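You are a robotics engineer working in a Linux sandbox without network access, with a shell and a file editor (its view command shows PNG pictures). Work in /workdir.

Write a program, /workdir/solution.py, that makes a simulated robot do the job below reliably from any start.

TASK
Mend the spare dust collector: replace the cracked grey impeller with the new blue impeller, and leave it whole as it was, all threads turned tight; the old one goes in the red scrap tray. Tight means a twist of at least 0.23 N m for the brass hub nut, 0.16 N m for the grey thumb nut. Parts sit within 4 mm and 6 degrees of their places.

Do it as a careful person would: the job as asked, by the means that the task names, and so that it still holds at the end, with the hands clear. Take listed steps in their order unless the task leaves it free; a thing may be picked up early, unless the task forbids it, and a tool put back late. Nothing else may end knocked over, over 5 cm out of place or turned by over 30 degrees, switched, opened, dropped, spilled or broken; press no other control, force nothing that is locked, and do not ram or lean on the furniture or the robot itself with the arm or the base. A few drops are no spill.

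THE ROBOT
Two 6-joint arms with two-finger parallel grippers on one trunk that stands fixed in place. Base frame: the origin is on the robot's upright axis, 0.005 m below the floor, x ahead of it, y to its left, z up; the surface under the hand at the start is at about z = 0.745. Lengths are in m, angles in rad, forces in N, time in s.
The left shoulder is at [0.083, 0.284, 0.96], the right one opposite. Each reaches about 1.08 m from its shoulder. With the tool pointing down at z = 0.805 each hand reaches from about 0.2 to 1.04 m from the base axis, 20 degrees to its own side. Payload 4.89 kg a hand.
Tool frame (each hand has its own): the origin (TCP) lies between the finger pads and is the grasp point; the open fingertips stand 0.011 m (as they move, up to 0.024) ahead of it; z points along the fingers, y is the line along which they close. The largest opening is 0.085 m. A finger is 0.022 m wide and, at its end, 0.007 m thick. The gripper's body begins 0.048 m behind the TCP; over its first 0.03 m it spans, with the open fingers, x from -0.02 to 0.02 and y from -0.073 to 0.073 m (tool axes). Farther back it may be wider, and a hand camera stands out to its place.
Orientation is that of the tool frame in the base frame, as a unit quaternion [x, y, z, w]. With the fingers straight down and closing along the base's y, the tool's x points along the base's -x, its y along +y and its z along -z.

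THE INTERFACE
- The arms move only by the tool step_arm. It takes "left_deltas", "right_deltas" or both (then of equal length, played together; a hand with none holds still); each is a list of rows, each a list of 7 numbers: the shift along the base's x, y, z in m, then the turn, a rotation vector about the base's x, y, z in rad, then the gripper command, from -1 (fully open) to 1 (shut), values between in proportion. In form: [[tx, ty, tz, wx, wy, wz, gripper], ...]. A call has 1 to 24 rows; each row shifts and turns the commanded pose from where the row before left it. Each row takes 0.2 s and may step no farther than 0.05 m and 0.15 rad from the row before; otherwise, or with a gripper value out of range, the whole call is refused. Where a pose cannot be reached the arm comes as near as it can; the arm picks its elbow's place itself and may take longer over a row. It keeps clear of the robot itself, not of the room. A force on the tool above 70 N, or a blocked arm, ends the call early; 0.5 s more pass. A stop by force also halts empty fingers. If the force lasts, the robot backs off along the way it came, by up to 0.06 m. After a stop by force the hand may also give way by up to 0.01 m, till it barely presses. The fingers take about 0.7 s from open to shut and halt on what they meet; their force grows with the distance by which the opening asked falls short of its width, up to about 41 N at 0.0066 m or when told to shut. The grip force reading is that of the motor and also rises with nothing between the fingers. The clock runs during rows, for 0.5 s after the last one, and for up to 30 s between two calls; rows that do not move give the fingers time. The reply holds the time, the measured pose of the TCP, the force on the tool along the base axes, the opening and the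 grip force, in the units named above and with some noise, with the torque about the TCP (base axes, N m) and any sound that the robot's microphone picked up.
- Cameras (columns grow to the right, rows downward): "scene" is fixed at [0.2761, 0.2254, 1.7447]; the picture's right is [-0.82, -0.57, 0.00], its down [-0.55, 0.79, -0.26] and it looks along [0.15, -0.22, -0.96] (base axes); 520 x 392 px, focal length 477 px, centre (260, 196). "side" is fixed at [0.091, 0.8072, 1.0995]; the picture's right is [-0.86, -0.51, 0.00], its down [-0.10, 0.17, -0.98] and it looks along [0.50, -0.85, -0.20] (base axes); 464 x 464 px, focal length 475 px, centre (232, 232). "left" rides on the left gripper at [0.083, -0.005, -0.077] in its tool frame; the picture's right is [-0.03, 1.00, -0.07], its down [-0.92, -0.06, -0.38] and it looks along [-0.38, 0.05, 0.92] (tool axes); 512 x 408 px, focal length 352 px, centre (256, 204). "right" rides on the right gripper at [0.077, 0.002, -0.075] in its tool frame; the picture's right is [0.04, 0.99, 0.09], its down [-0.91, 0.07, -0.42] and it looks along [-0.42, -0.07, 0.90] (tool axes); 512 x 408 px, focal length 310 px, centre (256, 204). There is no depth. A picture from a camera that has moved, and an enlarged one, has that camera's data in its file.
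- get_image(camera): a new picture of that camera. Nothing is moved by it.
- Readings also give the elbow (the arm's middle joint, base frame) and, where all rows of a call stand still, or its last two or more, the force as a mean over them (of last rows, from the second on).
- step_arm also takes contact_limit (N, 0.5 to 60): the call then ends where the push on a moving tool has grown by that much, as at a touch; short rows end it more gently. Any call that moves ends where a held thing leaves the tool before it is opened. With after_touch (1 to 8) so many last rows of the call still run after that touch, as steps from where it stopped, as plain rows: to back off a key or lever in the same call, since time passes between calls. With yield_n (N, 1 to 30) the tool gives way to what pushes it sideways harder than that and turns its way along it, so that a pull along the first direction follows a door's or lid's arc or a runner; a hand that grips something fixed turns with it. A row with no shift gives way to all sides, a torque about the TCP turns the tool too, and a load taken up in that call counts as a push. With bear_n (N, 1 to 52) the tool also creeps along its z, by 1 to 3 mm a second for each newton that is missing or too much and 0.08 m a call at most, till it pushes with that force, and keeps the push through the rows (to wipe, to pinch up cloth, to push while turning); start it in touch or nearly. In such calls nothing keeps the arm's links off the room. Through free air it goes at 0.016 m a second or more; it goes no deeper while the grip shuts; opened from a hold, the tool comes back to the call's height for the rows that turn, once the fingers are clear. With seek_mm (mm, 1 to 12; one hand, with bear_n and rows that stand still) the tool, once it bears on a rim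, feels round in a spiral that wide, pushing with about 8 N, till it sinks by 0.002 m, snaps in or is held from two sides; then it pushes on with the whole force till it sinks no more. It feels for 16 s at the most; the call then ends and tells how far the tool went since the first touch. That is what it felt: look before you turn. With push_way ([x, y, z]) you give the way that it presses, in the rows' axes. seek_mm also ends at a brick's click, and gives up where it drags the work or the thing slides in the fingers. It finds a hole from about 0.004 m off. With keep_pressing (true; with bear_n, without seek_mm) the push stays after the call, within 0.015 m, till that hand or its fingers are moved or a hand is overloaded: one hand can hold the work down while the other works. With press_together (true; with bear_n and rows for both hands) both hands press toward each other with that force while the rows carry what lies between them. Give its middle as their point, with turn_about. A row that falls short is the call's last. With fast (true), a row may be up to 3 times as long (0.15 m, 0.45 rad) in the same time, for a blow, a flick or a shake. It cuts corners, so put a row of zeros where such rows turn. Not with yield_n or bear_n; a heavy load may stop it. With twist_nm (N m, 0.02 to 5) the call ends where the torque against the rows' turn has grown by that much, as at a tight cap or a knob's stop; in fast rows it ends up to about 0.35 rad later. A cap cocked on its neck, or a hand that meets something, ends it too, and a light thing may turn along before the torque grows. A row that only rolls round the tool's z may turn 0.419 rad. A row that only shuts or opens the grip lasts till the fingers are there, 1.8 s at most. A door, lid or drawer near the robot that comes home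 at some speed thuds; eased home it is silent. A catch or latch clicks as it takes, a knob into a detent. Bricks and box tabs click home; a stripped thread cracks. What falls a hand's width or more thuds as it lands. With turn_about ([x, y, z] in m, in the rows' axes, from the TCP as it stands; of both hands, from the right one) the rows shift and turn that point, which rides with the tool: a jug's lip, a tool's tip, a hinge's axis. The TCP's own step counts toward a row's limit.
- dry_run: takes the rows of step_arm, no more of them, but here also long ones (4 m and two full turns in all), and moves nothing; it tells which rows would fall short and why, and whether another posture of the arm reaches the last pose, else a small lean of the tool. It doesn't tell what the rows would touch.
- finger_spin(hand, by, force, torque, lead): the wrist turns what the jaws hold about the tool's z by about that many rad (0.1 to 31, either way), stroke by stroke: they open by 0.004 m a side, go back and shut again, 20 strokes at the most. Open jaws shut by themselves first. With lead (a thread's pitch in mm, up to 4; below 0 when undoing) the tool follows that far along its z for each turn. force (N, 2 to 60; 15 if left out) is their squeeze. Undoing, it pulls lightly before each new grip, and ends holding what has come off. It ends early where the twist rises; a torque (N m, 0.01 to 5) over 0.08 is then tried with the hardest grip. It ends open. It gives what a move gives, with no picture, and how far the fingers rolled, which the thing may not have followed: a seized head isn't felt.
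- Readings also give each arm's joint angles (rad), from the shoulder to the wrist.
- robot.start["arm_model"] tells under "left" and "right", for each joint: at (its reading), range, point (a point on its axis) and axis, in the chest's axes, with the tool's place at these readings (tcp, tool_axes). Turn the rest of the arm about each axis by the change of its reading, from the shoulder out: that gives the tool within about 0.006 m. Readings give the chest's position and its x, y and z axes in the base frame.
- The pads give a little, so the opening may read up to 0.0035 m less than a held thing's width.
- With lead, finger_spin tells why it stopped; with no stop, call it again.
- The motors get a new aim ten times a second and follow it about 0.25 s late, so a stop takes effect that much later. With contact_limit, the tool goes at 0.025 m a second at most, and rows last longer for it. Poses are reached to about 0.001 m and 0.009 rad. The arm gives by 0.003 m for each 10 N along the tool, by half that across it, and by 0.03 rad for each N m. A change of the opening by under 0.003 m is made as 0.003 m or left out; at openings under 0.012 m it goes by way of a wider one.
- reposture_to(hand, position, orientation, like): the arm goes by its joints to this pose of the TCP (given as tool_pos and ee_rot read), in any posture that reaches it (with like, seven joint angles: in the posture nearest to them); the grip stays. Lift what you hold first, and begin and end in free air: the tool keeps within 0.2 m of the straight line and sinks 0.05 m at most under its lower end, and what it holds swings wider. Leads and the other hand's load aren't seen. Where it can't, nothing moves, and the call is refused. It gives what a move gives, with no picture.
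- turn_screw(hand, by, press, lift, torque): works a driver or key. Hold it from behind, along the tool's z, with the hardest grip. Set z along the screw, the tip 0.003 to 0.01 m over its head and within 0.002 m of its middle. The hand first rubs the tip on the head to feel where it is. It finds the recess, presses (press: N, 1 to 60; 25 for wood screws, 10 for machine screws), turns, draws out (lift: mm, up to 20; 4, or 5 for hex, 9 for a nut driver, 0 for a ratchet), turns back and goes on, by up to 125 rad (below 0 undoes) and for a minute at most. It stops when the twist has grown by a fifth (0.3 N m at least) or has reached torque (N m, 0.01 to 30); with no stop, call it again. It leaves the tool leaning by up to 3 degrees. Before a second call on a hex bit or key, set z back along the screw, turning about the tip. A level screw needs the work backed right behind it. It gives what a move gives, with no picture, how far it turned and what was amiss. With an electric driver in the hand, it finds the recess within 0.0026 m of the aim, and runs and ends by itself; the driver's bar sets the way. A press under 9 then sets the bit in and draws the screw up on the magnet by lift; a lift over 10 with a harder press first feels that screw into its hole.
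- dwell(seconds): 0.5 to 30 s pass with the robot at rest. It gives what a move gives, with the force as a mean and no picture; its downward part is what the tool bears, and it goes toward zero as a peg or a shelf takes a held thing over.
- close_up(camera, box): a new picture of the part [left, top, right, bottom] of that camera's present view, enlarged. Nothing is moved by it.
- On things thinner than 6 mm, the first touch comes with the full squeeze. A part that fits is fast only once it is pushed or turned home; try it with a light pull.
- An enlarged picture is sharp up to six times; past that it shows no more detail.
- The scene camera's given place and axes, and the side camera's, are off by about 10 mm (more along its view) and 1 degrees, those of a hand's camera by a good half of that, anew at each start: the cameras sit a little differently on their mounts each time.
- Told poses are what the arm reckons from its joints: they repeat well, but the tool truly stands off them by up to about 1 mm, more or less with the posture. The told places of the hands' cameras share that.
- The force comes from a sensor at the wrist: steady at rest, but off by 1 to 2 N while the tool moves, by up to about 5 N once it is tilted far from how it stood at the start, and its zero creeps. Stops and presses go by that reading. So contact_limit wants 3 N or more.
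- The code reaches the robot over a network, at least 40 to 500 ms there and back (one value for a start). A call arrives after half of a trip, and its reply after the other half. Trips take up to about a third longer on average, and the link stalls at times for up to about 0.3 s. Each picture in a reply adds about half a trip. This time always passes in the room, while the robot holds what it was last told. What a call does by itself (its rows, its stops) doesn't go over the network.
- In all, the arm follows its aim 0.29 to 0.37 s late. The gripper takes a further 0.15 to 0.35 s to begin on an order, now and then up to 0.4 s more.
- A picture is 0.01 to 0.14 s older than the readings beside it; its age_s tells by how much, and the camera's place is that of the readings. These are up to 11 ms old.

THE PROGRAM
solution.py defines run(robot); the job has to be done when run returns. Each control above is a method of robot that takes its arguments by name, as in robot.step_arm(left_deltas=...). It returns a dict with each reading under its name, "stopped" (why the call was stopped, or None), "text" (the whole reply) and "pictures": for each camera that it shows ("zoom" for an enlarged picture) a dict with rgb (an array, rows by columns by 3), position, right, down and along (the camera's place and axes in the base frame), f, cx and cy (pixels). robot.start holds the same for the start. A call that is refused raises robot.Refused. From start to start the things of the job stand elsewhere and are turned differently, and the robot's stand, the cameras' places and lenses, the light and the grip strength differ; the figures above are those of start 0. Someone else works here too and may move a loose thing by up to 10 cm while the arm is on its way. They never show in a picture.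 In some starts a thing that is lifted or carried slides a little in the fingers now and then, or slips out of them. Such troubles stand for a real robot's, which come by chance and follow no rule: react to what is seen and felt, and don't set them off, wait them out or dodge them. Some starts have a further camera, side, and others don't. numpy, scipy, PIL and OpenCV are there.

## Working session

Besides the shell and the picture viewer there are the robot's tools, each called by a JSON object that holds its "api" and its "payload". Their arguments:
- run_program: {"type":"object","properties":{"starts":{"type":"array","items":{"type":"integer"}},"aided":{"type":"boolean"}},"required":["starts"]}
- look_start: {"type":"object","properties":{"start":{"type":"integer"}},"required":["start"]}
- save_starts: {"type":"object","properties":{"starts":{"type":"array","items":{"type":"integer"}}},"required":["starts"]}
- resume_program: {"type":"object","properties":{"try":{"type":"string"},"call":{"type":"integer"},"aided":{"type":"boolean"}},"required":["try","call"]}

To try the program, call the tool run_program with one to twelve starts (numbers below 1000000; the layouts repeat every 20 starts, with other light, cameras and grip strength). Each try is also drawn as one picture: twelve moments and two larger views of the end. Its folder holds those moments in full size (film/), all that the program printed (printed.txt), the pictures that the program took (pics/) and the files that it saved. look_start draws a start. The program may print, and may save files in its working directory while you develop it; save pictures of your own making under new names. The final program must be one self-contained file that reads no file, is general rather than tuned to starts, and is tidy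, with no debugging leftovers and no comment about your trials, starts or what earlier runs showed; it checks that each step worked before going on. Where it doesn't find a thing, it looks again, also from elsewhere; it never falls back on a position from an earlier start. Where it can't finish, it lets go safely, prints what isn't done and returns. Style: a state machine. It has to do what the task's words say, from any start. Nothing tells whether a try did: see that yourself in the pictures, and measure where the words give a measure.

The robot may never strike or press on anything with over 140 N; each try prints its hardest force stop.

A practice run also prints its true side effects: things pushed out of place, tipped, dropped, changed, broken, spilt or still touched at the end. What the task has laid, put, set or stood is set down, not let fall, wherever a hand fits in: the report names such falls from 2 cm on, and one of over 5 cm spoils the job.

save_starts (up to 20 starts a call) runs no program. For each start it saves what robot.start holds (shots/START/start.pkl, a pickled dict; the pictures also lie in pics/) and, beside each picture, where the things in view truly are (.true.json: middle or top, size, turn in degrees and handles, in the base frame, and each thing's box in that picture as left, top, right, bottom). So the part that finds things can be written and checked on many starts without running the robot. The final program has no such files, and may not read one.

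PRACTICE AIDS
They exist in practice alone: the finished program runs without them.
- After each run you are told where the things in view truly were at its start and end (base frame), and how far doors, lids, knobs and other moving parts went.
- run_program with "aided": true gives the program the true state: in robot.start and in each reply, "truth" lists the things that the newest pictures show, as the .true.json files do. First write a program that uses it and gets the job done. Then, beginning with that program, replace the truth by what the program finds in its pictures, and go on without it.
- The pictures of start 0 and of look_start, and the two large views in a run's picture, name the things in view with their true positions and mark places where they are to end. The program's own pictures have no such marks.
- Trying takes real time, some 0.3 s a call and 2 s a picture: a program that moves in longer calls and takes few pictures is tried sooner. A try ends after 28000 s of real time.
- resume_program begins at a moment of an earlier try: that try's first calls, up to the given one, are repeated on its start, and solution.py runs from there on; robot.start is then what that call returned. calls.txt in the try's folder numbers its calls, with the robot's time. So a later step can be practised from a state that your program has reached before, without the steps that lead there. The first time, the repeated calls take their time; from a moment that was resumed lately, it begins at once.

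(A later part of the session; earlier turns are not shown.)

```bash
cd /workdir && cat src/4_table.py src/5_job.py
```

```text
# --------------------------------------------------------------------------- table

class Table:
    """Where the table is bare, and how high other things on it may stand."""

    LOW, HIGH, CELL = np.array([-0.1, -0.9]), np.array([1.3, 1.1]), 0.01
    TALLEST = 0.3

    def __init__(self, z):
        self.z = z
        self.cells = plane_grid(self.LOW, self.HIGH, self.CELL, z)
        self.bare = np.zeros(self.cells.shape[:2], bool)
        self.clutter = np.full(self.bare.shape, self.TALLEST)

    def distances(self, point):
        return np.linalg.norm(self.cells[..., :2] - point[:2], axis=-1)

    def index(self, points):
        cells = np.round((np.asarray(points)[..., :2] - self.LOW) / self.CELL).astype(int)
        return tuple(np.moveaxis(cells.clip(0, np.array(self.bare.shape) - 1), -1, 0))

    def is_open(self, point):
        """Tell whether a part can lie there, as far as the table has been charted."""
        return not self.bare.any() or self.bare[self.distances(point) < 0.025].any()

    def wood_colour(self, views, middle):
        """Tint and brightness of the warm colour that prevails on the table around middle."""
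        near = self.cells[self.distances(middle) < 0.35]
        rgb = np.vstack([view.sample(near)[view.contains(near)] for view in views])
        red, blue = chroma(rgb)
        tints = red + 1j * blue
        alike = np.abs(tints - tints[~has_colour(rgb, "red")][::40, None]) < 0.07
        usual = alike[(alike @ (red - blue)).argmax()]
        return tints[usual].mean(), np.median(rgb[usual, 1])

    @staticmethod
    def wood_in(view, tint, brightness):
        picture = cv2.GaussianBlur(view.rgb, (0, 0), 1.2)
        red, blue = chroma(picture)
        change = (red + 1j * blue - tint) * abs(tint) / tint
        wood = ((np.abs(change.imag) < 0.04 + 0.06 * abs(tint))
                & (change.real > -0.38 * abs(tint)) & (change.real < 0.7 * abs(tint))
                & (picture[..., 1] > 0.45 * brightness))
        return ndimage.binary_erosion(cv2.medianBlur(wood.astype(np.uint8), 5), iterations=2)

    def chart(self, views, things):
        """Clear the space along every line of sight that ends on bare table."""
        middle = things[0].pose.p
        colour = self.wood_colour(views, middle)
        for view in views:
            wood = self.wood_in(view, *colour)
            for height in np.arange(0, self.TALLEST, 0.02):
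                points = self.cells + height * UP
                pixels = view.project(points).round().clip(0, view.size - 1).astype(int)
                clear = view.contains(points) & wood[pixels[..., 1], pixels[..., 0]]
                self.clutter[clear] = np.minimum(self.clutter[clear], height)
        for thing in things:
            self.clutter[thing.covers(self.cells, 0.02)] = 0
        self.clutter = np.maximum(self.clutter, LOOSE_THINGS_HEIGHT * (self.clutter > 0))
        patches, _ = ndimage.label(ndimage.binary_opening(self.clutter == 0))
        self.bare = patches == patches[self.index(middle)]
        corners = cv2.convexHull(np.argwhere(self.bare)[:, ::-1].astype(np.int32))
        top = cv2.fillConvexPoly(np.zeros(self.bare.shape, np.uint8), corners, 1)
        top = ndimage.binary_erosion(top, iterations=3)
        before_table = (top.cumsum(0) == 0) & top.any(0) & (self.cells[..., 0] < middle[0] - 0.1)
        self.clutter[before_table] = 0

    def relief(self, things, overhang=0.0):
        """The height to stay above at each cell."""
        heights = self.z + ndimage.maximum_filter(self.clutter, 1 + 2 * round(overhang / self.CELL))
        for thing in things:
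            heights = np.maximum(heights, thing.top * thing.covers(self.cells, self.CELL / 2))
        return ndimage.maximum_filter(heights, 3)

    def depth(self, points, relief):
        """How deep each point lies in the relief."""
        return relief[self.index(points)] - points[..., 2]

    def free_spots(self, part, yaw, things, margin):
        """Places where the part can lie on bare table, that far from the things."""
        free = ndimage.binary_erosion(self.bare)
        for thing in things:
            free &= ~thing.covers(self.cells, margin / 2)
        patch = plane_grid((-0.17, -0.17), (0.175, 0.175), self.CELL, 0)
        footprint = Thing(part.name, part.shape, Pose(yaw=yaw), part.scale).covers(
            patch, margin / 2 + max(0.028 - part.radius, 0))
        return [Pose(point, yaw=yaw) for point in self.cells[ndimage.binary_erosion(free, footprint)]]# --------------------------------------------------------------------------- workbench

class Workbench:
    """What is known of the things on the table, and the moves that find and handle them."""

    def __init__(self, robot):
        self.robot = robot
        self.arms = [Arm(robot, "left"), Arm(robot, "right")]
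        self.table = Table(NOMINAL_TABLE_Z)
        self.case, self.tray = Thing("case", CASE), Thing("scrap tray", TRAY)
        self.thumb_nuts = [
            Part(f"{which} thumb nut", THUMB_NUT, (x, 94.3), STUD_TOP, (0, 3.2, 0), 22.2, 11, 0.16)
            for which, x in (("first", -STUD_X), ("second", STUD_X))]
        self.grille = Part("grille", GRILLE, (0, 74.2), STUD_TOP, (PAD_Y, 22, 0), 29, 20)
        self.filter = Part("filter", FILTER, (0, 74), 78, (0, 8, np.pi / 2), 9.3, 4.7)
        self.guard = Part("fan guard", GUARD, (0, 65.6), STUD_TOP, (0, 1.2, np.pi / 2), 9.3, 9)
        self.hub_nut = Part("hub nut", HUB_NUT, (0, 43.3), SHAFT_TOP, (0, 3.2, np.pi / 4), 22, 11, 0.23)
        self.old_impeller, self.new_impeller = [
            Part(name, shape, (0, 23), SHAFT_TOP, (0, 11.5, np.pi / 4), 31.7, 11)
            for name, shape in (("cracked impeller", OLD_IMPELLER), ("blue impeller", NEW_IMPELLER))]
        self.covers = [*self.thumb_nuts, self.grille, self.filter, self.guard, self.hub_nut]
        self.parts = [*self.covers, self.old_impeller, self.new_impeller]
        self.load, self.in_hand = None, None

    # ---- where things are

    def others(self, *excepted):
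        return [thing for thing in (self.case, self.tray, *self.parts)
                if thing.pose is not None and thing not in excepted]

    def seat(self, part):
        return self.case.pose @ part.seat

    def is_seated(self, part):
        if part.pose is None or part.askew or part is self.load:
            return False
        error = self.seat(part).inverse() @ part.nearest_twin(part.pose, self.case.pose.yaw)
        return (np.hypot(*error.p[:2]) < 2.5 * MM and abs(error.p[2]) < 2 * MM and error.tilt < 0.04
                and (part.round or abs(error.yaw) < 0.06))

    def is_on_thread(self, part):
        return part.torque and not part.askew and flat_distance(part.pose.p, self.seat(part).p) < 5 * MM

    def resting_heights(self, thing):
        """The heights at which the thing can lie, each with what bears it (None: the table)."""
        heights = [(self.table.z, None)]
        if thing in self.parts:
            seat_z = self.seat(thing).p[2]
            rise = np.clip(thing.pose.p[2] - seat_z, 0, THREAD_LENGTH) if thing.torque else 0
            heights.append((seat_z + rise, self.case))
            if thing.round and self.tray.pose is not None:
                heights.append((self.table.z + TRAY_FLOOR, self.tray))
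        return heights

    def bearer_at(self, point):
        return next((thing for thing in (self.case, self.tray)
                     if thing.pose is not None and thing.covers(point)), None)

    # ---- moving

    @property
    def cargo(self):
        """The load's underside, in the hand's axes."""
        return self.in_hand.apply(self.load.underside) if self.load else NO_CARGO

    def route(self, start, goal, cargo, relief):
        """A low way to above goal, straight or round one corner: its poses after start."""
        arm = self.arm

        def height(*corners):
            points = [arm.outline(pose.at_height(0), cargo) for a, b in zip(corners, corners[1:])
                      for pose in arm.path(a, b, 0.015, 0.2)]
            return self.table.depth(np.vstack(points), relief).max() + 0.015

        start, goal = start.at_height(0), goal.at_height(0)
        z, way = height(start, goal), [goal]
        if len(cargo) and z > max(self.case.top + 0.07, height(start, start), height(goal, goal)) + 0.02:
            straight = arm.path(start, goal)
            for aside in np.vstack([ring(0.07, 0, 6), ring(0.14, 0, 8), ring(0.22, 0, 10)]):
                corner = straight[len(straight) // 2].shifted(aside)
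                lower = height(start, corner, goal)
                if lower < z - 0.015 and arm.reaches_easily(corner.p):
                    z, way = lower, [corner, goal]
        return [pose.at_height(z) for pose in way]

    def cross(self, goal):
        """Go up, and across to above goal."""
        arm = self.arm
        turned = np.linalg.norm(turn_vector(goal.R @ arm.aim.R.T))
        if flat_distance(arm.aim.p, goal.p) > 0.012 or turned > 0.2:
            *corners, end = self.route(arm.aim, goal, self.cargo, self.table.relief(self.others(self.load)))
            z = max(end.p[2], min(arm.aim.p[2], goal.p[2]))
            if z > arm.aim.p[2] + MM:
                arm.move(arm.aim.at_height(z))
            if not self.load:
                arm.roll_to(arm.wrist(goal))
            for corner in corners:
                arm.move(corner.at_height(z))
            arm.move(goal.at_height(max(z, goal.p[2])))

    def lower(self, goal):
        """Go down to goal; by feel from the height at which something may be in the way."""
        arm = self.arm
        relief = np.maximum(self.table.relief(self.others(self.load)), self.table.z + LOOSE_THINGS_HEIGHT)
        drop = arm.aim.p[2] - goal.p[2]
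        risky = min(self.table.depth(arm.outline(goal, self.cargo), relief).max() + 0.005, drop)
        if risky < 2 * MM:
            arm.move(goal, pause=1)
            return
        if drop > risky + 0.01:
            arm.move(goal.shifted((arm.aim.p - goal.p) * risky / drop))
        if arm.feel(goal, force=5, stride=5 * MM, pause=1):
            raise Setback("the hand met something on its way down")

    def travel(self, goal):
        self.cross(goal)
        self.lower(goal)

    def rest(self, arm):
        z = self.table.z + OVERVIEW
        arm.move(arm.aim.at_height(z))
        arm.move(Pose([0.32, 0.68 * arm.sign, z]))

    def clash(self, hand, relief):
        return float(self.table.depth(self.arm.outline(hand), relief).clip(0, None).sum())

    def usual_yaw(self, part):
        """The hand's yaw for a part in the unit, with the camera on the robot's side."""
        return wrap(self.case.pose.yaw + part.grip.yaw, np.pi / 2 if part.round else np.pi)

    def roomiest(self, part, hands):
        """Of several poses of the hand at one place, the one that keeps clear best."""
        others = self.others(part)
        relief = self.table.relief(others)
        in_unit = self.case.covers(hands[0].p) and not part.askew
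        spread = part.opening / 2 + np.array([0, 0.005, 0.01])
        fingertips = grid((-0.012, 0, 0.012), (*spread, *-spread), -0.022)

        def cost(hand):
            blocked = sum(thing.hides(hand.apply(fingertips), hand.p + UP).sum() for thing in others)
            return (abs(self.arm.wrist(hand)) > WRIST_RANGE, blocked,
                    (0 if in_unit else 50 * self.clash(hand, relief))
                    + abs(wrap(hand.yaw - self.usual_yaw(part))))

        return min(hands, key=cost)

    def grasp(self, part):
        """The hand's pose for gripping the part where it is."""
        return self.roomiest(part, part.grasps())

    def delivery(self, place):
        """The hand's pose that puts its load at place."""
        turns = self.load.turns if self.load.round else [Pose()]
        return self.roomiest(self.load, [place @ turned @ self.in_hand.inverse() for turned in turns])

    def choose_spot(self, part, arms, margins=(0.035, 0.022, 0.012), toward=0 * UP, turned=0.0):
        """A roomy place for the part, a short, low way from the unit and in the arms' reach; or None."""
        things = self.others(part) + [Thing(other.name, other.shape, other.spot, other.scale)
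                                      for other in self.parts if other.spot and other is not part]
        relief = self.table.relief(things)
        start = Pose((self.seat(part) @ part.grip).p, yaw=self.usual_yaw(part))
        cargo = (start.inverse() @ self.seat(part)).apply(part.underside)
        shortlist = []
        for margin in margins:
            offers = []
            for spot in self.table.free_spots(part, self.case.pose.yaw + turned, things, margin):
                hand = Pose((spot @ part.grip).p, yaw=start.yaw + turned)
                if all(arm.reaches_easily(hand.p) for arm in arms):
                    cramped = self.clash(hand, relief) - margin
                    offers.append((flat_distance(spot.p, self.case.pose.p + toward) + 10 * cramped, spot, hand))
            for cost, spot, hand in sorted(offers, key=lambda offer: offer[0])[:400:20]:
                shortlist.append((cost + 3 * self.route(start, hand, cargo, relief)[0].p[2], spot))
        return min(shortlist, key=lambda offer: offer[0])[1] if shortlist else None

    def spot_for(self, part, arms=()):
        """The part's place on the table; a new one where something else has come to lie there."""
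        if part.spot:
            laid = Thing(part.name, part.shape, part.spot, part.scale)
            cells = self.table.cells[laid.covers(self.table.cells, 0.01)]
            if not any(thing.covers(cells).any() for thing in self.others(part)):
                return part.spot
        part.spot = self.choose_spot(part, arms or [self.arm])
        if not part.spot:
            raise Hopeless(f"there is no room on the table for the {part.name}")
        return part.spot

    def plan_spots(self):
        """Reserve a place for each part that comes off; packed to one side where room is short."""
        needs = [(part, [self.arm]) for part in sorted(self.covers, key=lambda part: -part.radius)]
        if not self.arm.reaches_easily(self.tray.pose.p):
            needs.insert(0, (self.old_impeller, self.arms))
        tight = itertools.product([(0.012,)], ring(0.6, 0, 8), (0, -wrap(self.case.pose.yaw, np.pi / 2)))
        for packing in [(), *tight]:
            for part in self.parts:
                part.spot = None
            for part, arms in needs:
                part.spot = self.choose_spot(part, arms, *packing)
            if all(part.spot for part, _ in needs):
                return
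        raise Hopeless("there is no room on the table for the parts")

    # ---- looking

    def scene_view(self):
        return View(self.robot.get_image(camera="scene")["pictures"]["scene"], np.zeros(6))

    def look_from(self, hand):
        self.travel(Pose(self.arm.within_reach(hand.p), yaw=hand.yaw))
        if self.load:
            self.load.pose = self.arm.pose @ self.in_hand
        return self.arm.look()

    def look_over(self, hand):
        """Look from that pose, or from above it where other things leave no room."""
        hand = Pose(self.arm.within_reach(hand.p), yaw=hand.yaw)
        relief = self.table.relief(self.others(self.load), overhang=0 if self.load else 0.08)
        depth = self.table.depth(self.arm.outline(hand, self.cargo), relief).max()
        return self.look_from(hand.shifted(max(depth + 0.015, 0) * UP))

    def pose_beside(self, hand, offset):
        """The hand's pose over the unit, shifted by offset and swung round to where it can stay low."""
        arm, relief = self.arm, self.table.relief(self.others(self.load))

        def cost(pose):
            ways = [self.route(a, b, self.cargo, relief) for a, b in ((arm.aim, pose), (pose, hand))]
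            return (not arm.reaches_easily(pose.p) or abs(arm.wrist(pose)) > WRIST_RANGE,
                    max(pose.p[2], *(way[0].p[2] for way in ways)) + 0.01 * abs(wrap(pose.yaw - hand.yaw)))

        return min((self.case.pose @ Pose(yaw=angle) @ self.case.pose.inverse() @ hand.shifted(offset)
                    for angle in np.linspace(-2.8, 2.8, 15)), key=cost)

    def overviews(self, around):
        """Views from high above a point and from places about it."""
        for offset in ((0, 0), (-0.22, 0), (-0.18, 0.3), (-0.18, -0.3), (0.05, 0.3), (0.05, -0.3)):
            yield self.look_from(Pose([*around[:2] + offset, self.table.z + OVERVIEW]))

    def sightings(self, thing, view, anywhere):
        """Where the thing may lie in the view: at its believed place, or else level anywhere."""
        others = [other.screen() for other in self.others(thing)]
        heights = self.resting_heights(thing)

        def rests(point, bearer):
            return thing not in self.parts or self.bearer_at(point) is bearer

        starts = [thing.pose] if thing.askew else [
            thing.pose.levelled().at_height(z) for z, bearer in heights
            if thing.pose and rests(thing.pose.p, bearer)]
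        found = [fit(thing, [view], start, LYING, others, 4 * MM) for start in starts]
        if anywhere and not any(sighting.sure for sighting in found):
            strays = [fit(thing, [view], start, LYING, others) for z, bearer in heights
                      for start in candidates(thing, view, z)
                      if rests(start.p, bearer) and self.table.is_open(start.p)]
            found += [s for s in strays if thing.shape.folds or shows_bore(thing, s.pose, view)]
        return apart_from_twins([sighting for sighting in found if sighting.good], thing, self.others(thing))

    def recognise(self, thing, *views, anywhere=True):
        """Update the thing's pose from the views; tell whether it shows there."""
        def merit(sighting):
            return sighting.score - min(flat_distance(sighting.pose.p, (thing.pose or sighting.pose).p), 0.15)

        found = [sighting for view in views for sighting in self.sightings(thing, view, anywhere)]
        if found:
            pose = max(found, key=merit).pose
            thing.pose = thing.nearest_twin(pose, (thing.pose or pose).yaw)
        return bool(found)

    def search(self, thing):
        """Look for the thing from high up, and last with the scene camera; tell whether it shows."""
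        if any(self.recognise(thing, view) for view in self.overviews(thing.pose.p)):
            return True
        self.rest(self.arm)
        return self.recognise(thing, self.scene_view())

    def locate(self, part):
        """Find the part and measure its pose from close above it."""
        for _ in range(4):
            if part.askew:
                self.locate_fallen(part)
                if part.askew:
                    return
            believed = part.pose
            view = self.look_from(self.grasp(part).shifted((0.075 if part.torque else 0.12) * UP))
            if self.case.covers(believed.p) and not self.locate_unit(view):
                self.search_unit()
            if not self.recognise(part, view):
                part.askew = not self.search(part)
            elif flat_distance(part.pose.p, believed.p) < 0.02:
                return
        part.askew = True
        raise Setback(f"the {part.name} cannot be made out")

    def locate_fallen(self, part):
        """Find a part that may lean or lie on other things, going round its last known place."""
        part.pose = part.pose.levelled().at_height(self.table.z)
        self.arm.grip(WIDE_OPEN)
        places = part.pose.p + np.vstack([0 * UP, ring(0.2, 0, 6), ring(0.4, 0, 12)])
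        for around in filter(self.table.is_open, places):
            sighting = self.sight_fallen(part, around)
            if sighting and (sighting.score < 0.88 or flat_distance(sighting.pose.p, around) > 0.05):
                sighting = self.sight_fallen(part, sighting.pose.at_height(self.table.z).p)
            if sighting and sighting.score > 0.78:
                break
        else:
            part.askew = False
            raise Setback(f"the {part.name} is nowhere to be seen")
        self.arm.grip(part.opening)
        part.pose = part.nearest_twin(sighting.pose, part.pose.yaw)
        if part.pose.tilt < (0.2 if part.torque else 0.03):
            part.pose = part.pose.levelled()
            part.askew = not any(abs(z - part.pose.p[2]) < 2.5 * MM and self.bearer_at(part.pose.p) is bearer
                                 for z, bearer in self.resting_heights(part))

    def sight_fallen(self, part, around):
        height = 0.2 if part.torque else 0.25
        views = [self.look_over(Pose(around + (-0.02, aside, height + rise)))
                 for aside, rise in ((0, 0.05), (0.07, 0), (-0.07, 0))]
        return fallen_fit(part, views, around, self.others(part))

    def unit_things(self):
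        return [self.case] + [part for part in self.others(self.case, self.tray, self.load)
                              if self.case.covers(part.pose.p) and not part.askew
                              and part.pose.p[2] > self.table.z + 0.01]

    def shift_unit(self, plate, pose):
        """Move the case, and all that sits in it, so that this plate comes to pose."""
        motion = (pose @ plate.pose.inverse()).levelled()
        for thing in self.unit_things():
            thing.pose = motion @ thing.pose

    def locate_unit(self, view):
        """Refine the unit's pose from its upper frame; tell whether that shows where it should."""
        plate = next(filter(self.is_seated, (self.grille, self.guard)), self.case)
        others = [thing.screen() for thing in self.others(plate)]
        sighting = fit(plate, [view], plate.pose, LYING, others, 5 * MM)
        support = sighting.support * min(1.0, sighting.share / 0.1) - 0.18 * (sighting.paint < 0.5)
        if support > 0.62:
            self.shift_unit(plate, sighting.pose)
        return support > 0.5 and flat_distance(sighting.pose.p, plate.pose.p) < 1.5 * MM

    def search_unit(self):
        """Look for the unit from high up, then measure its pose from close above it."""
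        top = next(filter(self.is_seated, (self.grille, self.filter, self.guard)), self.case)
        for view in self.overviews(self.case.pose.p):
            starts = [top.nearest_twin(start, top.pose.yaw)
                      for start in candidates(top, view, top.pose.p[2], top.pose.p, 0.3)]
            sighting = best_fit(top, [view], [top.pose, *starts], LYING, self.others(*self.unit_things()))
            if sighting and sighting.sure:
                self.shift_unit(top, sighting.pose)
                self.locate_unit(self.look_from(Pose(self.case.pose.p + 0.22 * UP)))
                return

    def locate_load(self, view):
        """Measure how the load sits in the fingers: as it was gripped, lower, or tipped."""
        part, hand = self.load, self.arm.pose
        held = hand @ self.in_hand
        lower = [held.shifted(-slide * UP) for slide in MM * np.arange(0, 10, 3)]
        tipped = [hand @ Pose(R=turn([0, angle, 0])) @ hand.inverse() @ pose
                  for pose in lower[:3] for angle in (-0.24, -0.12, 0, 0.12, 0.24)]
        guesses = [(lower, SLID_NUT)] if part.torque else [([held], LYING), (lower, LEVEL), (tipped, ANY_POSE)]
        best = None
        for starts, spread in guesses:
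            if not best or best.score < 0.88:
                sighting = best_fit(part, [view], starts, spread)
                if sighting and (not best or sighting.score > best.score + 0.12):
                    best = sighting
        if not best:
            raise Setback(f"the {part.name} has shifted in the fingers")
        part.pose = Pose(best.pose.p, hand.R) if part.torque else best.pose
        self.in_hand = hand.inverse() @ part.pose

    def measure_tray(self, views):
        """Find the tray in one of the views, then take its pose and size from above it."""
        for rough in filter(None, (find_tray(view, self.table.z) for view in views)):
            view = self.look_from(Pose(rough.p + (-0.05, 0, OVERVIEW)))
            start = find_tray(view, self.table.z) or rough
            sighting = max((fit(Thing(self.tray.name, TRAY, scale=scale), [view], start, ANY_SIZE, reach=6 * MM)
                            for scale in (1.07, 1.01, 0.95)), key=lambda s: s.score)
            if sighting.good:
                self.tray.pose, self.tray.scale = sighting.pose, sighting.scale
                return
        raise Setback("the tray is nowhere to be seen")

    def sight_all_round(self, thing):
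        """Views of a thing from six sides, and where each of them shows it."""
        views, sightings = [], []
        size = 0.5 + thing.radius / 0.25
        for wrist, aside, height in ((0, 0, 0.27), (0, 0.08, 0.23), (0, -0.08, 0.23),
                                     (-1.7, 0, 0.16), (1.7, 0, 0.16), (0, 0, 0.13)):
            above = self.arm.with_wrist(thing.pose.p + (thing.height + height * size) * UP, wrist)
            view = self.look_from(above @ Pose([0, aside * size, 0]))
            sighting = rough_fit(thing, view)
            if sighting:
                sighting = sighting._replace(pose=thing.nearest_twin(sighting.pose, thing.pose.yaw))
                thing.pose = sighting.pose.levelled().at_height(thing.pose.p[2])
                views.append(view)
                sightings.append(sighting)
        if len(views) < 5:
            raise Setback(f"the hand camera does not make out the {thing.name}")
        return views, sightings

    def adopt_calibration(self, thing, result):
        if result.support < 0.75:
            raise Setback(f"the views of the {thing.name} do not agree")
        thing.pose, self.arm.mount, self.arm.calibrated = result.pose, result.mount, True

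    # ---- handling

    def reach_for(self, part):
        """Bring the open fingers around the part, with a last look on the way down."""
        arm = self.arm
        arm.grip(part.opening)
        believed = part.pose
        self.travel(self.grasp(part) @ Pose(0.05 * UP))
        seen = self.recognise(part, arm.look(), anywhere=False)
        if not (seen or part.askew) or flat_distance(believed.p, part.pose.p) > 4 * MM:
            raise Setback(f"the {part.name} is no longer where it was")
        hand = min(part.grasps(), key=lambda grasp: abs(wrap(grasp.yaw - arm.aim.yaw)))
        entry = part.full_height - part.grip.p[2] + 0.028 + 0.008 * part.askew
        self.lower(hand @ Pose(entry * UP))
        arm.correct(0.6 * MM)
        if arm.feel(hand) and arm.pose.p[2] > hand.p[2] + (5 if part.askew else 2.5) * MM:
            raise Setback(f"the fingers met something above the {part.name}")
        if part.round and not part.askew:
            arm.settle(hand.at_height(max(hand.p[2], arm.aim.p[2])), 0.45 * MM)

    def close_on(self, part):
        self.arm.grip(SHUT)
        if not part.fills(self.arm.gap):
            raise Setback(f"the fingers did not close on the {part.name}")

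    def take(self, part):
        """Count the part as held; a nut taken on edge is to be set down leaning, so it topples flat."""
        self.load, self.in_hand = part, self.arm.pose.inverse() @ part.pose
        part.askew = part.on_edge
        if part.on_edge:
            self.in_hand = Pose(-EDGE_GRIP * UP, turn([0, -TOPPLE, 0])) @ Pose(-part.radius * UP)

    def let_go(self):
        self.load.pose = self.arm.pose @ self.in_hand
        self.arm.grip(self.load.opening)
        self.load = None

    def load_height(self):
        return (self.arm.pose @ self.in_hand).p[2]
```

```bash
cd /workdir && cat src/6_states.py src/dev.py build.sh; cat seg.sh sb.sh
```

```text
# --------------------------------------------------------------------------- the job

Step = namedtuple("Step", "goal part")
TAKE_OFF, SCRAP, FIT = "take off", "scrap", "fit"


class Repair(Workbench):
    """The state machine: each state is a method that returns the next one."""

    def __init__(self, robot):
        super().__init__(robot)
        self.steps = ([Step(TAKE_OFF, part) for part in self.covers]
                      + [Step(SCRAP, self.old_impeller), Step(FIT, self.new_impeller)]
                      + [Step(FIT, part) for part in reversed(self.covers)]
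                      + [Step(SCRAP, self.old_impeller)])
        self.tries = Counter()
        self.resume = self.survey
        self.views = []
        self.place = None
        self.unit_in_doubt = False

    @property
    def step(self):
        return self.steps[0]

    @property
    def part(self):
        return self.step.part

    def run(self):
        state = self.survey
        while state:
            try:
                state = state()
            except (Setback, self.robot.Refused, ValueError, cv2.error) as trouble:
                print(f"Setback: {trouble}")
                state = self.recover
            except Hopeless as trouble:
                print(f"Giving up: {trouble}")
                state = self.retreat

    def count_try(self, what, limit):
        self.tries[self.step, what] += 1
        if self.tries[self.step, what] > limit:
            raise Hopeless(f"too many tries to {self.step.goal} the {self.part.name}")

    # ---- getting to know the table

    def survey(self):
        """Find the unit with the scene camera, or else with a hand's camera."""
        for arm in self.arms:
            self.rest(arm)
        z = NOMINAL_TABLE_Z + self.grille.seat.p[2]
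        for view in itertools.chain([self.scene_view()], self.overviews(np.array([0.6, 0.1]))):
            sighting = best_fit(self.grille, [view], candidates(self.grille, view, z), LEVEL, reach=6 * MM)
            if sighting:
                self.grille.pose = sighting.pose.at_height(z)
                self.arms.sort(key=lambda arm: flat_distance(arm.shoulder, self.grille.pose.p))
                self.rest(self.arm)
                return self.measure_unit
        raise Setback("the dust collector is nowhere to be seen")

    def measure_unit(self):
        """Calibrate the hand camera on the grille, and take the grille's height by touch."""
        arm, grille = self.arm, self.grille
        arm.grip(WIDE_OPEN)
        self.views, sightings = self.sight_all_round(grille)
        rough = calibrate(grille, self.views, sightings, 0.02)
        self.adopt_calibration(grille, rough)
        grille.scale = rough.scale
        arm.grip(0.02)
        reach = grille.height + fingertip_reach(arm.gap)
        touch = Pose(grille.pose.apply([0, 0.015, reach]), yaw=arm.aim.yaw)
        arm.move(touch.shifted(0.045 * UP))
        arm.feel(touch.shifted(-0.045 * UP), stride=2.5 * MM)
        arm.move(arm.aim.shifted(8 * MM * UP))
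        if not arm.feel(arm.aim.shifted(-0.02 * UP), stride=2 * MM):
            raise Setback("the fingers did not find the grille")
        grille.pose = grille.pose.at_height(arm.pose.p[2] - reach)
        arm.move(touch.shifted(0.08 * UP))
        result = calibrate(grille, self.views, sightings, 0.3 * MM)
        self.adopt_calibration(grille, result)
        for thing in (self.case, *self.parts):
            thing.scale = result.scale
        steel = np.array(grid((-72, 72), (-70, -40, 40, 70), GRILLE.height)) * grille.mm
        arm.gains = white_balance(self.views, grille.pose.apply(steel))
        self.case.pose = grille.pose @ grille.seat.inverse()
        for part in (*self.covers, self.old_impeller):
            part.pose = self.seat(part)
        self.table = Table(self.case.pose.p[2])
        return self.chart_table

    def chart_table(self):
        """Find the tray, the blue impeller, and a free place for each part that comes off."""
        self.arm.grip(WIDE_OPEN)
        views, scene = list(self.overviews(self.case.pose.p)), self.scene_view()
        self.measure_tray([*views, scene])
        if not (self.recognise(self.new_impeller, *views) or self.recognise(self.new_impeller, scene)):
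            raise Setback("the blue impeller is nowhere to be seen")
        for view in self.views:
            view.remount(self.arm.mount)
        self.table.chart(views + self.views, self.others())
        self.plan_spots()
        self.resume = self.inspect
        return self.inspect

    # ---- one step after the other

    def inspect(self):
        """Look at the present step's part: the step is done, or the part says what to do."""
        goal, part = self.step
        self.count_try("inspect", 14)
        self.arm.grip(part.opening)
        if self.unit_in_doubt and not (part.askew and not part.round):
            self.use(self.arms[0])
            self.search_unit()
            self.unit_in_doubt = False
        self.locate(part)
        if self.is_done():
            self.steps.pop(0)
            part.spot = None
            if not self.steps:
                return self.retreat
            self.use(self.arms[0])
            return self.inspect
        if self.is_on_thread(part):
            self.reach_for(part)
            return self.screw_down if goal == FIT else self.loosen
        return self.pick_up

    def is_done(self):
        goal, part = self.step
        if part.askew:
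            return False
        if goal == FIT:
            return part.tight and self.is_on_thread(part) if part.torque else self.is_seated(part)
        if goal == SCRAP:
            return self.tray.covers(part.pose.p, -0.04)
        return self.bearer_at(part.pose.p) is None

    def use(self, arm):
        if arm is not self.arm:
            self.rest(self.arm)
            self.arm = arm

    def pick_up(self):
        """Grip the part with an arm that can take it on, and lift it off its guide."""
        goal, part = self.step
        self.place = (self.spot_for(part) if goal == TAKE_OFF
                      else self.tray.pose if goal == SCRAP else self.seat(part))
        deliver = {TAKE_OFF: self.lay_down, SCRAP: self.scrap, FIT: self.line_up}[goal]
        able = [arm for arm in self.arms if arm.reaches((part.pose @ part.grip).p)]
        if not able:
            raise Hopeless(f"the {part.name} is out of reach")
        direct = [arm for arm in able if arm.reaches((self.place @ part.grip).p)]
        if not direct or part.on_edge:
            self.place, deliver = self.spot_for(part, direct[:1] or self.arms), self.lay_down
        if (direct or able)[0] is not self.arm:
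            self.use((direct or able)[0])
            if not self.arm.calibrated:
                self.adopt_calibration(part, calibrate(part, *self.sight_all_round(part), 0.3 * MM))
            return self.inspect
        rise = 0.04 if part.askew else 6 * MM + part.guided * self.case.covers(part.pose.p)
        self.reach_for(part)
        self.close_on(part)
        self.take(part)
        gripped = self.arm.aim
        if all(self.arm.feel(gripped.shifted(rise * UP), force) for force in (7, 10, 15)):
            self.arm.feel(gripped, force=7)
            self.let_go()
            raise Setback(f"the {part.name} sticks")
        self.check_grip()
        return deliver

    def lay_down(self):
        """Set the load down at the chosen place, by touch."""
        part, arm = self.load, self.arm
        self.check_grip()
        hand = self.delivery(self.place)
        self.cross(hand)
        touched = (arm.feel(hand.shifted(0.012 * UP), force=5, stride=5 * MM)
                   or arm.feel(hand.shifted(-0.012 * UP), stride=2 * MM))
        self.check_grip()
        if not touched or self.load_height() > self.place.p[2] + 9 * MM:
            self.table.bare &= self.table.distances(self.place.p) > 0.03
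            part.spot = None
            raise Setback(f"the {part.name} did not come to rest where it should")
        self.let_go()
        return self.inspect

    def scrap(self):
        """See that the tray is still there, and lay the load into its middle."""
        for _ in range(3):
            believed = self.tray.pose
            view = self.look_from(self.delivery(believed).shifted(0.11 * UP))
            if not self.recognise(self.tray, view):
                self.search(self.tray)
            elif flat_distance(believed.p, self.tray.pose.p) < 0.02 and self.arm.reaches(believed.p):
                self.place = self.tray.pose.shifted(TRAY_FLOOR * UP)
                return self.lay_down
        raise Setback("the tray is not to be found in this arm's reach")

    def line_up(self):
        """Bring the load over the unit, and measure where both of them are."""
        part = self.load
        for _ in range(3):
            believed = self.seat(part)
            hand = self.delivery(believed.at_height(self.case.top + 0.02))
            if part is self.grille:
                hand = self.pose_beside(hand, self.case.pose.R @ (0, 0.12, 0.05))
            elif part is self.guard:
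                hand = self.pose_beside(hand, hand.R @ (-0.05, 0, 0.09))
            view = self.look_over(hand)
            self.locate_load(view)
            if not (self.locate_unit(view) or self.tries[self.step, "recover"]):
                break
            if flat_distance(believed.p, self.seat(part).p) < 0.02:
                return self.insert
        raise Setback("the unit cannot be made out")

    def insert(self):
        """Lower the load onto its guide; where it catches, try again beside that place."""
        part, arm = self.load, self.arm
        end = self.seat(part).shifted(THREAD_LENGTH * bool(part.torque) * UP)
        above = self.seat(part).shifted((part.guided + 4 * MM) * UP)
        self.travel(self.delivery(above))
        for offset in MM * np.vstack([(0, 0, 0), (0, 0, 0), ring(1.5, 0, 4), ring(2.8, 0, 6)]):
            arm.settle(self.delivery(above).shifted(offset), 0.4 * MM, lever=0 if part.round else 0.075)
            if self.ease_down(end.p[2]):
                if part.torque:
                    part.pose = end
                    return self.screw_down
                if not part.round:
                    arm.wiggle()
                self.let_go()
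                return self.inspect
            arm.move(arm.aim.at_height(self.delivery(above).p[2]), stride=0.01)
        raise Setback(f"the {part.name} does not go onto its seat")

    def ease_down(self, z):
        """Lower the load, wiggling it where it catches; tell whether it has come down to z."""
        arm, last = self.arm, np.inf
        while True:
            touched = arm.feel(arm.aim.shifted((z - self.load_height() - 9 * MM) * UP), stride=2.4 * MM)
            self.check_grip()
            if not touched:
                raise Setback(f"the {self.load.name} met nothing at its seat")
            if self.load_height() < z + SEATED:
                return True
            if self.load_height() > last - 0.4 * MM:
                self.locate_load(arm.look())
                return self.load_height() < z + SEATED
            last = self.load_height()
            arm.wiggle()

    def check_grip(self):
        if not self.load.fills(self.arm.gap):
            raise Setback(f"the {self.load.name} slipped out of the fingers")

    # ---- threads

    def wind_back(self, nut, wrist):
        """Open the fingers and turn the wrist to that angle, at the height of the nut."""
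        arm = self.arm
        arm.grip(nut.opening)
        arm.roll(wrist - arm.wrist(arm.aim), (nut.pose @ nut.grip).p[2] - arm.aim.p[2])
        arm.correct(0.8 * MM)

    def advance(self, nut, rise):
        """Reckon the nut to have gone so far up its thread; give its height over the seat."""
        seat_z = self.seat(nut).p[2]
        height = np.clip(nut.pose.p[2] + rise - seat_z, 0, THREAD_LENGTH)
        nut.pose = nut.pose.at_height(seat_z + height)
        return height

    def loosen(self):
        """Turn the nut while holding the unit down, with a new grip each time, till it goes easily."""
        nut, arm = self.part, self.arm
        nut.tight = False
        for _ in range(12):
            self.wind_back(nut, -WRIST_RANGE)
            zero = arm.twist
            self.close_on(nut)
            gripped_z = arm.aim.p[2]
            arm.move(arm.aim.shifted(-PRESS * UP))
            arm.roll(0.9, -1.5 * MM, swing=0.1)
            loose = abs(arm.twist - zero) < 0.15
            arm.move(arm.aim.at_height(gripped_z))
            if loose:
                return self.unscrew
        raise Setback(f"the {nut.name} does not come loose")

    def unscrew(self):
        """Turn the nut up its thread stroke by stroke, till a light pull lifts it."""
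        nut, arm = self.part, self.arm
        for _ in range(11):
            angle = WRIST_RANGE - arm.wrist(arm.aim)
            if arm.roll(angle, angle * RISE_PER_RADIAN, twist_nm=0.25):
                raise Setback(f"the {nut.name} does not turn freely")
            if self.advance(nut, angle * RISE_PER_RADIAN) > THREAD_LENGTH - 0.6 * MM:
                self.take(nut)
                if not arm.feel(arm.aim.shifted(7 * MM * UP), stride=2 * MM):
                    self.in_hand, self.place = Pose(self.in_hand.p * UP), self.spot_for(nut)
                    return self.lay_down
                self.load = None
            self.wind_back(nut, -WRIST_RANGE)
            self.close_on(nut)
        raise Setback(f"the {nut.name} does not come off")

    def screw_down(self):
        """Turn the nut down its thread stroke by stroke, the last ones slowly, till it bears."""
        nut, arm = self.part, self.arm
        for _ in range(11):
            if not self.load:
                self.wind_back(nut, WRIST_RANGE)
                self.close_on(nut)
            self.load = None
            arm.move(arm.aim.shifted(-2 * MM * UP))
            angle = -WRIST_RANGE - arm.wrist(arm.aim)
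            rise = angle * RISE_PER_RADIAN
            if self.advance(nut, rise) < 1.2 * MM:
                if arm.roll(angle, rise, swing=0.125, twist_nm=0.1):
                    return self.tighten
            elif arm.roll(angle, rise, twist_nm=0.15):
                break
        self.steps.insert(0, Step(TAKE_OFF, nut))
        raise Setback(f"the {nut.name} does not run down its thread")

    def tighten(self):
        """Turn the nut on in small steps, holding the unit down, till the twist is well over tight."""
        nut, arm = self.part, self.arm
        self.count_try("tighten", 6)
        self.advance(nut, -THREAD_LENGTH)
        self.wind_back(nut, min(arm.wrist(arm.aim) + 1.5, WRIST_RANGE))
        zero = arm.twist
        self.close_on(nut)
        arm.move(arm.aim.shifted(-PRESS * UP))
        twists = []
        while len(twists) < 18 and sum(twists[-5:-1]) / 4 < nut.torque + 0.1:
            arm.roll(-0.06, -0.1 * MM)
            twists.append(arm.twist - zero)
        held = np.convolve(twists, np.ones(4) / 4, "valid").max()
        nut.tight = held > nut.torque + 0.07 and twists[-1] > nut.torque / 2
        arm.move(arm.aim.at_height(arm.pose.p[2] + MM))
        arm.grip(nut.opening)
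        return self.inspect if nut.tight else self.screw_down

    # ---- endings

    def recover(self):
        """Get the hand free and look afresh; a part that is still held is laid on the table first."""
        self.count_try("recover", 7)
        arm, part = self.arm, self.part
        arm.aim = arm.pose
        if self.load and not part.fills(arm.gap):
            self.let_go()
            part.askew = True
        elif not self.load:
            part.askew |= self.resume == self.inspect and self.tries[self.step, "recover"] > 1
            if arm.opening == SHUT:
                arm.grip(min(max(arm.gap + 0.008, part.opening), WIDE_OPEN))
        if not arm.back_off() and self.load:
            self.let_go()
            arm.back_off()
        self.unit_in_doubt = True
        if self.load:
            self.place = self.spot_for(part)
            return self.lay_down
        return self.resume

    def retreat(self):
        """Lower a part that is still held until it rests, let go, and take the hand out of the way."""
        try:
            if self.load:
                self.arm.feel(self.arm.aim.at_height(self.table.z + 0.02))
            if self.arm.opening == SHUT:
                self.arm.grip(self.part.opening)
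            self.rest(self.arm)
        except (Setback, self.robot.Refused) as trouble:
            print(f"The hand could not withdraw: {trouble}")
        return self.report

    def report(self):
        for goal, part in dict.fromkeys(self.steps):
            print(f"Not done: {goal} the {part.name}")
        if not self.steps:
            print("The dust collector is mended.")


def run(robot):
    Repair(robot).run()


# ---- dev harness
import sys, pickle, time, traceback, os
np.set_printoptions(precision=4, suppress=True, linewidth=200)
INJECT = {"": 0.33}
class Spy:
    def __init__(s, r):
        s.r = r; s.Refused = r.Refused; s.start = r.start; s.n = 0; s.t = 0; s.truth = {}; s.state = ''
        rng = np.random.default_rng(int(r.start['pictures']['scene']['rgb'].sum()) if 'scene' in r.start.get('pictures', {}) else 0)
        s.plan = {(g, p): rng.uniform(0.03, 0.33) for g in ('take off', 'scrap', 'fit') for p in ('first thumb nut', 'second thumb nut', 'grille', 'filter', 'fan guard', 'hub nut', 'cracked impeller', 'blue impeller') if rng.random() < INJECT.get(p, INJECT.get('', 0))}
    def __getattr__(s, name):
        if name.startswith('__'): raise AttributeError(name)
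        def call(**kw):
            s.n += 1
            try:
                key = s.job.steps and (s.job.step.goal, s.job.part.name) if s.__dict__.get('job') else None
                hk = [k for k in kw if 'deltas' in k]
                cut = None
                if INJECT and hk and len(kw) == 1 and s.job.load and s.plan.get(key, 9) < 9 and s.state in ('lay_down', 'line_up', 'scrap'):
                    rows = np.array(kw[hk[0]]); run_ = np.linalg.norm(rows[:, :3], axis=1).cumsum()
                    if run_[-1] > s.plan[key] or (run_[-1] > .08 and np.abs(rows[:, :2]).sum() > .08):
                        cut = min(int(np.searchsorted(run_, s.plan[key])), len(rows) - 1); s.plan[key] = 9
                    else: s.plan[key] -= run_[-1]
                if cut is not None:
                    rows = rows[:cut + 1]; rows[max(cut - 1, 0):, 6] = 1 - 2 * (s.job.load.opening) / WIDE_OPEN
                    s.r.step_arm(**{hk[0]: rows.tolist() + 4 * [[0] * 6 + [rows[-1, 6]]]})
                    o = dict(s.r.step_arm(**{hk[0]: [[0] * 6 + [1]]})); o['stopped'] = 'INJECTED DROP %s %s' % key
                else: o = getattr(s.r, name)(**kw)
            except s.r.Refused as e:
                print('  #%d REFUSED' % s.n, name, e); raise
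            s.t = o.get('t', s.t)
            if o.get('pictures'):
                for c, p in o['pictures'].items():
                    q = dict(p); q['rgb'] = cv2.imencode('.png', p['rgb'])[1]; q['truth'] = o.get('truth')
                    pickle.dump(q, open('p%04d.pkl' % s.n, 'wb')); p['n'] = s.n
                    print('  #%d pic %s' % (s.n, c))
                for t in o.get('truth') or []:
                    if 'centre' in t and any(k in t['name'] for k in ('case', 'nut', 'grille', 'filter', 'guard', 'impeller', 'tray')) and 'goal' not in t['name']:
                        key = (t['name'], tuple(t['centre']), t['yaw'], t['tilt'])
                        if key not in s.truth: s.truth[key] = 1; print('      T', t['name'], t['centre'], t['yaw'], t['tilt'], t['foot_top_z'])
            else:
                h = 'right' if 'right_deltas' in kw else 'left'
                rows = np.array(kw.get(h + '_deltas', [[0] * 7]))
                ex = ' | '.join(l for l in o['text'].split('\n') if not l.startswith(('left_', 'right_', 'chest', 't:')) and 'joints allow' not in l)
                R = Pose(R=Rotation.from_quat(o[h + '_ee_rot']).as_matrix() @ DOWN)
                print('  #%d %.0f %s %s n%d d%s w%.2f' % (s.n, s.t, name[:4], h[0], len(rows), (rows[:, :3].sum(0) * 1e3).round(1).tolist(), rows[:, 5].sum()), {k: v for k, v in kw.items() if 'deltas' not in k} or '',
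                      o[h + '_tool_pos'], 'y%.1f t%.1f' % (np.degrees(R.yaw), np.degrees(R.tilt)), 'F', o[h + '_ft_force'], 'T', o[h + '_ft_torque'], 'g', o[h + '_finger_gap'], o[h + '_gripper_force'], ex[:230])
            return o
        return call
_fit, _view = fit, View.__init__
def _vinit(self, picture, *a):
    _view(self, picture, *a); self.n = picture.get('n')
View.__init__ = _vinit
def fit(thing, views, start, spread=LYING, others=(), reach=3 * MM):
    s = _fit(thing, views, start, spread, others, reach)
    who = sys._getframe(1).f_code.co_name
    if s.score > 0.45 or who not in ('<listcomp>',):
        if not any(f.name == 'rough_fit' for f in traceback.extract_stack(limit=5)):
            print('    fit', thing.name, '#%s' % views[0].n, 'dof%d' % (spread > 0).sum(), s.pose.p, 'yaw %.1f tilt %.1f sc %.3f sup %.2f paint %.2f share %.2f' % (np.degrees(s.pose.yaw), np.degrees(s.pose.tilt), s.scale, s.support, s.paint, s.share), 'moved', ((s.pose.p - start.p) * 1e3).round(1))
    return s
class _P(pickle.Pickler):
    def persistent_id(self, o):
        if isinstance(o, Spy): return 'robot'
        for k, v in globals().items():
            if v is o and isinstance(o, (Shape, type)) and getattr(o, '__module__', __name__) == __name__: return k
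class _U(pickle.Unpickler):
    def persistent_load(self, k): return self.robot if k == 'robot' else globals()[k]
def _wrap_state(name):
    f = getattr(Repair, name)
    def g(self):
        r = self.robot; r.state = name
        print('STATE', name, '%s %s' % (self.step.goal, self.part.name) if self.steps else '', 't=%.0f call=%d cpu=%.0f' % (r.t, r.n, time.process_time()))
        if name not in ('survey', 'measure_unit', 'chart_table') and self.case.pose is not None and not getattr(r, 'offline', 0) == 1:
            d = {k: v for k, v in self.__dict__.items() if k not in ('views', 'resume')}
            d['table'] = (self.table.z, self.table.bare, self.table.clutter.astype(np.float16))
            with open('ck%04d_%s.pkl' % (r.n, name), 'wb') as fh: _P(fh).dump(d)
        return f(self)
    g.__name__ = name; setattr(Repair, name, g)
for _n, _f in list(vars(Repair).items()):
    if _n in 'survey measure_unit chart_table inspect pick_up lay_down scrap line_up insert loosen unscrew screw_down tighten recover retreat give_up final_check right_up'.split(): _wrap_state(_n)
def restore(robot, path):
    job = Repair.__new__(Repair); fresh = Repair(robot); job.__dict__.update(fresh.__dict__)
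    u = _U(open(path, 'rb')); u.robot = robot; d = u.load()
    z, bare, clutter = d.pop('table'); job.__dict__.update(d); job.table = Table(z); job.table.bare = bare; job.table.clutter = clutter.astype(float)
    job.resume = job.inspect
    return job
_tighten = Repair.tighten
def _tg(self):
    n0 = self.robot.n; r = _tighten(self); sys.stdout.flush()
    T = [float(l.split(' T [')[1].split(']')[0].split(',')[2]) for l in open('log.txt') if l.startswith('  #') and ' T [' in l and int(l.split()[0][1:]) > n0 and ' w-0.06' in l]
    print('TIGHT', self.part.name, self.part.tight, ' '.join('%d' % (100 * t) for t in T))
    return r
Repair.tighten = _tg
RESUME = None
def run(robot):
    out = sys.stdout; sys.stdout = open('log.txt', 'w', buffering=1); spy = Spy(robot)
    try:
        if RESUME:
            import base64, zlib
            open('resume.pkl', 'wb').write(zlib.decompress(base64.b64decode(RESUME[2])))
            if 'left_tool_pos' not in spy.start: spy.start = robot.dwell(seconds=0.5)
            job = restore(spy, 'resume.pkl'); spy.n = RESUME[0]; job.survey = getattr(job, RESUME[1])
        else: job = Repair(spy)
        spy.job = job; job.run()
    except Exception: traceback.print_exc(file=sys.stdout); print('CRASH')
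    sys.stdout.flush(); sys.stdout = out
    for l in open('log.txt'):
        if l.startswith(('Setback', 'Giving', 'CRASH', 'The ')): print(l.replace('Setback: the left arm was stopped: ', '').replace('Setback: the ', '')[:80].rstrip())
#!/bin/bash
cd /workdir; cat src/[1-9]_*.py > sol.py; cp sol.py solution.py
if [ "$1" = dev ]; then cat src/dev.py >> solution.py; fi
python3 -m py_compile solution.py
#!/bin/bash
# seg.sh run_dir first_call last_call [width]
awk -v a=$2 -v b=$3 '/^  #[0-9]+/{n=substr($1,2)+0} n>=a && n<=b' runs/$1/log.txt | sed -E "s/ step l / /; s/, /,/g; s/'contact_limit': /cl/; s/stopped in row ([0-9]+) \(left hand\): the force on the tool changed by as much as was asked.*/TOUCH \1/; s/; the commanded pose.*//" | cut -c1-${4:-210}
#!/bin/bash
# sb.sh run pattern before after [width]: log around first match
grep -m1 -B$3 -A$4 "$2" runs/$1/log.txt | sed -E "s/ step l / /; s/, /,/g; s/'contact_limit': /cl/; s/stopped in row ([0-9]+) \(left hand\): the force on the tool changed by as much as was asked.*/TOUCH \1/; s/; the commanded pose.*//; s/ sc [0-9.]+//; s/ +/ /g" | cut -c1-${5:-170}
```

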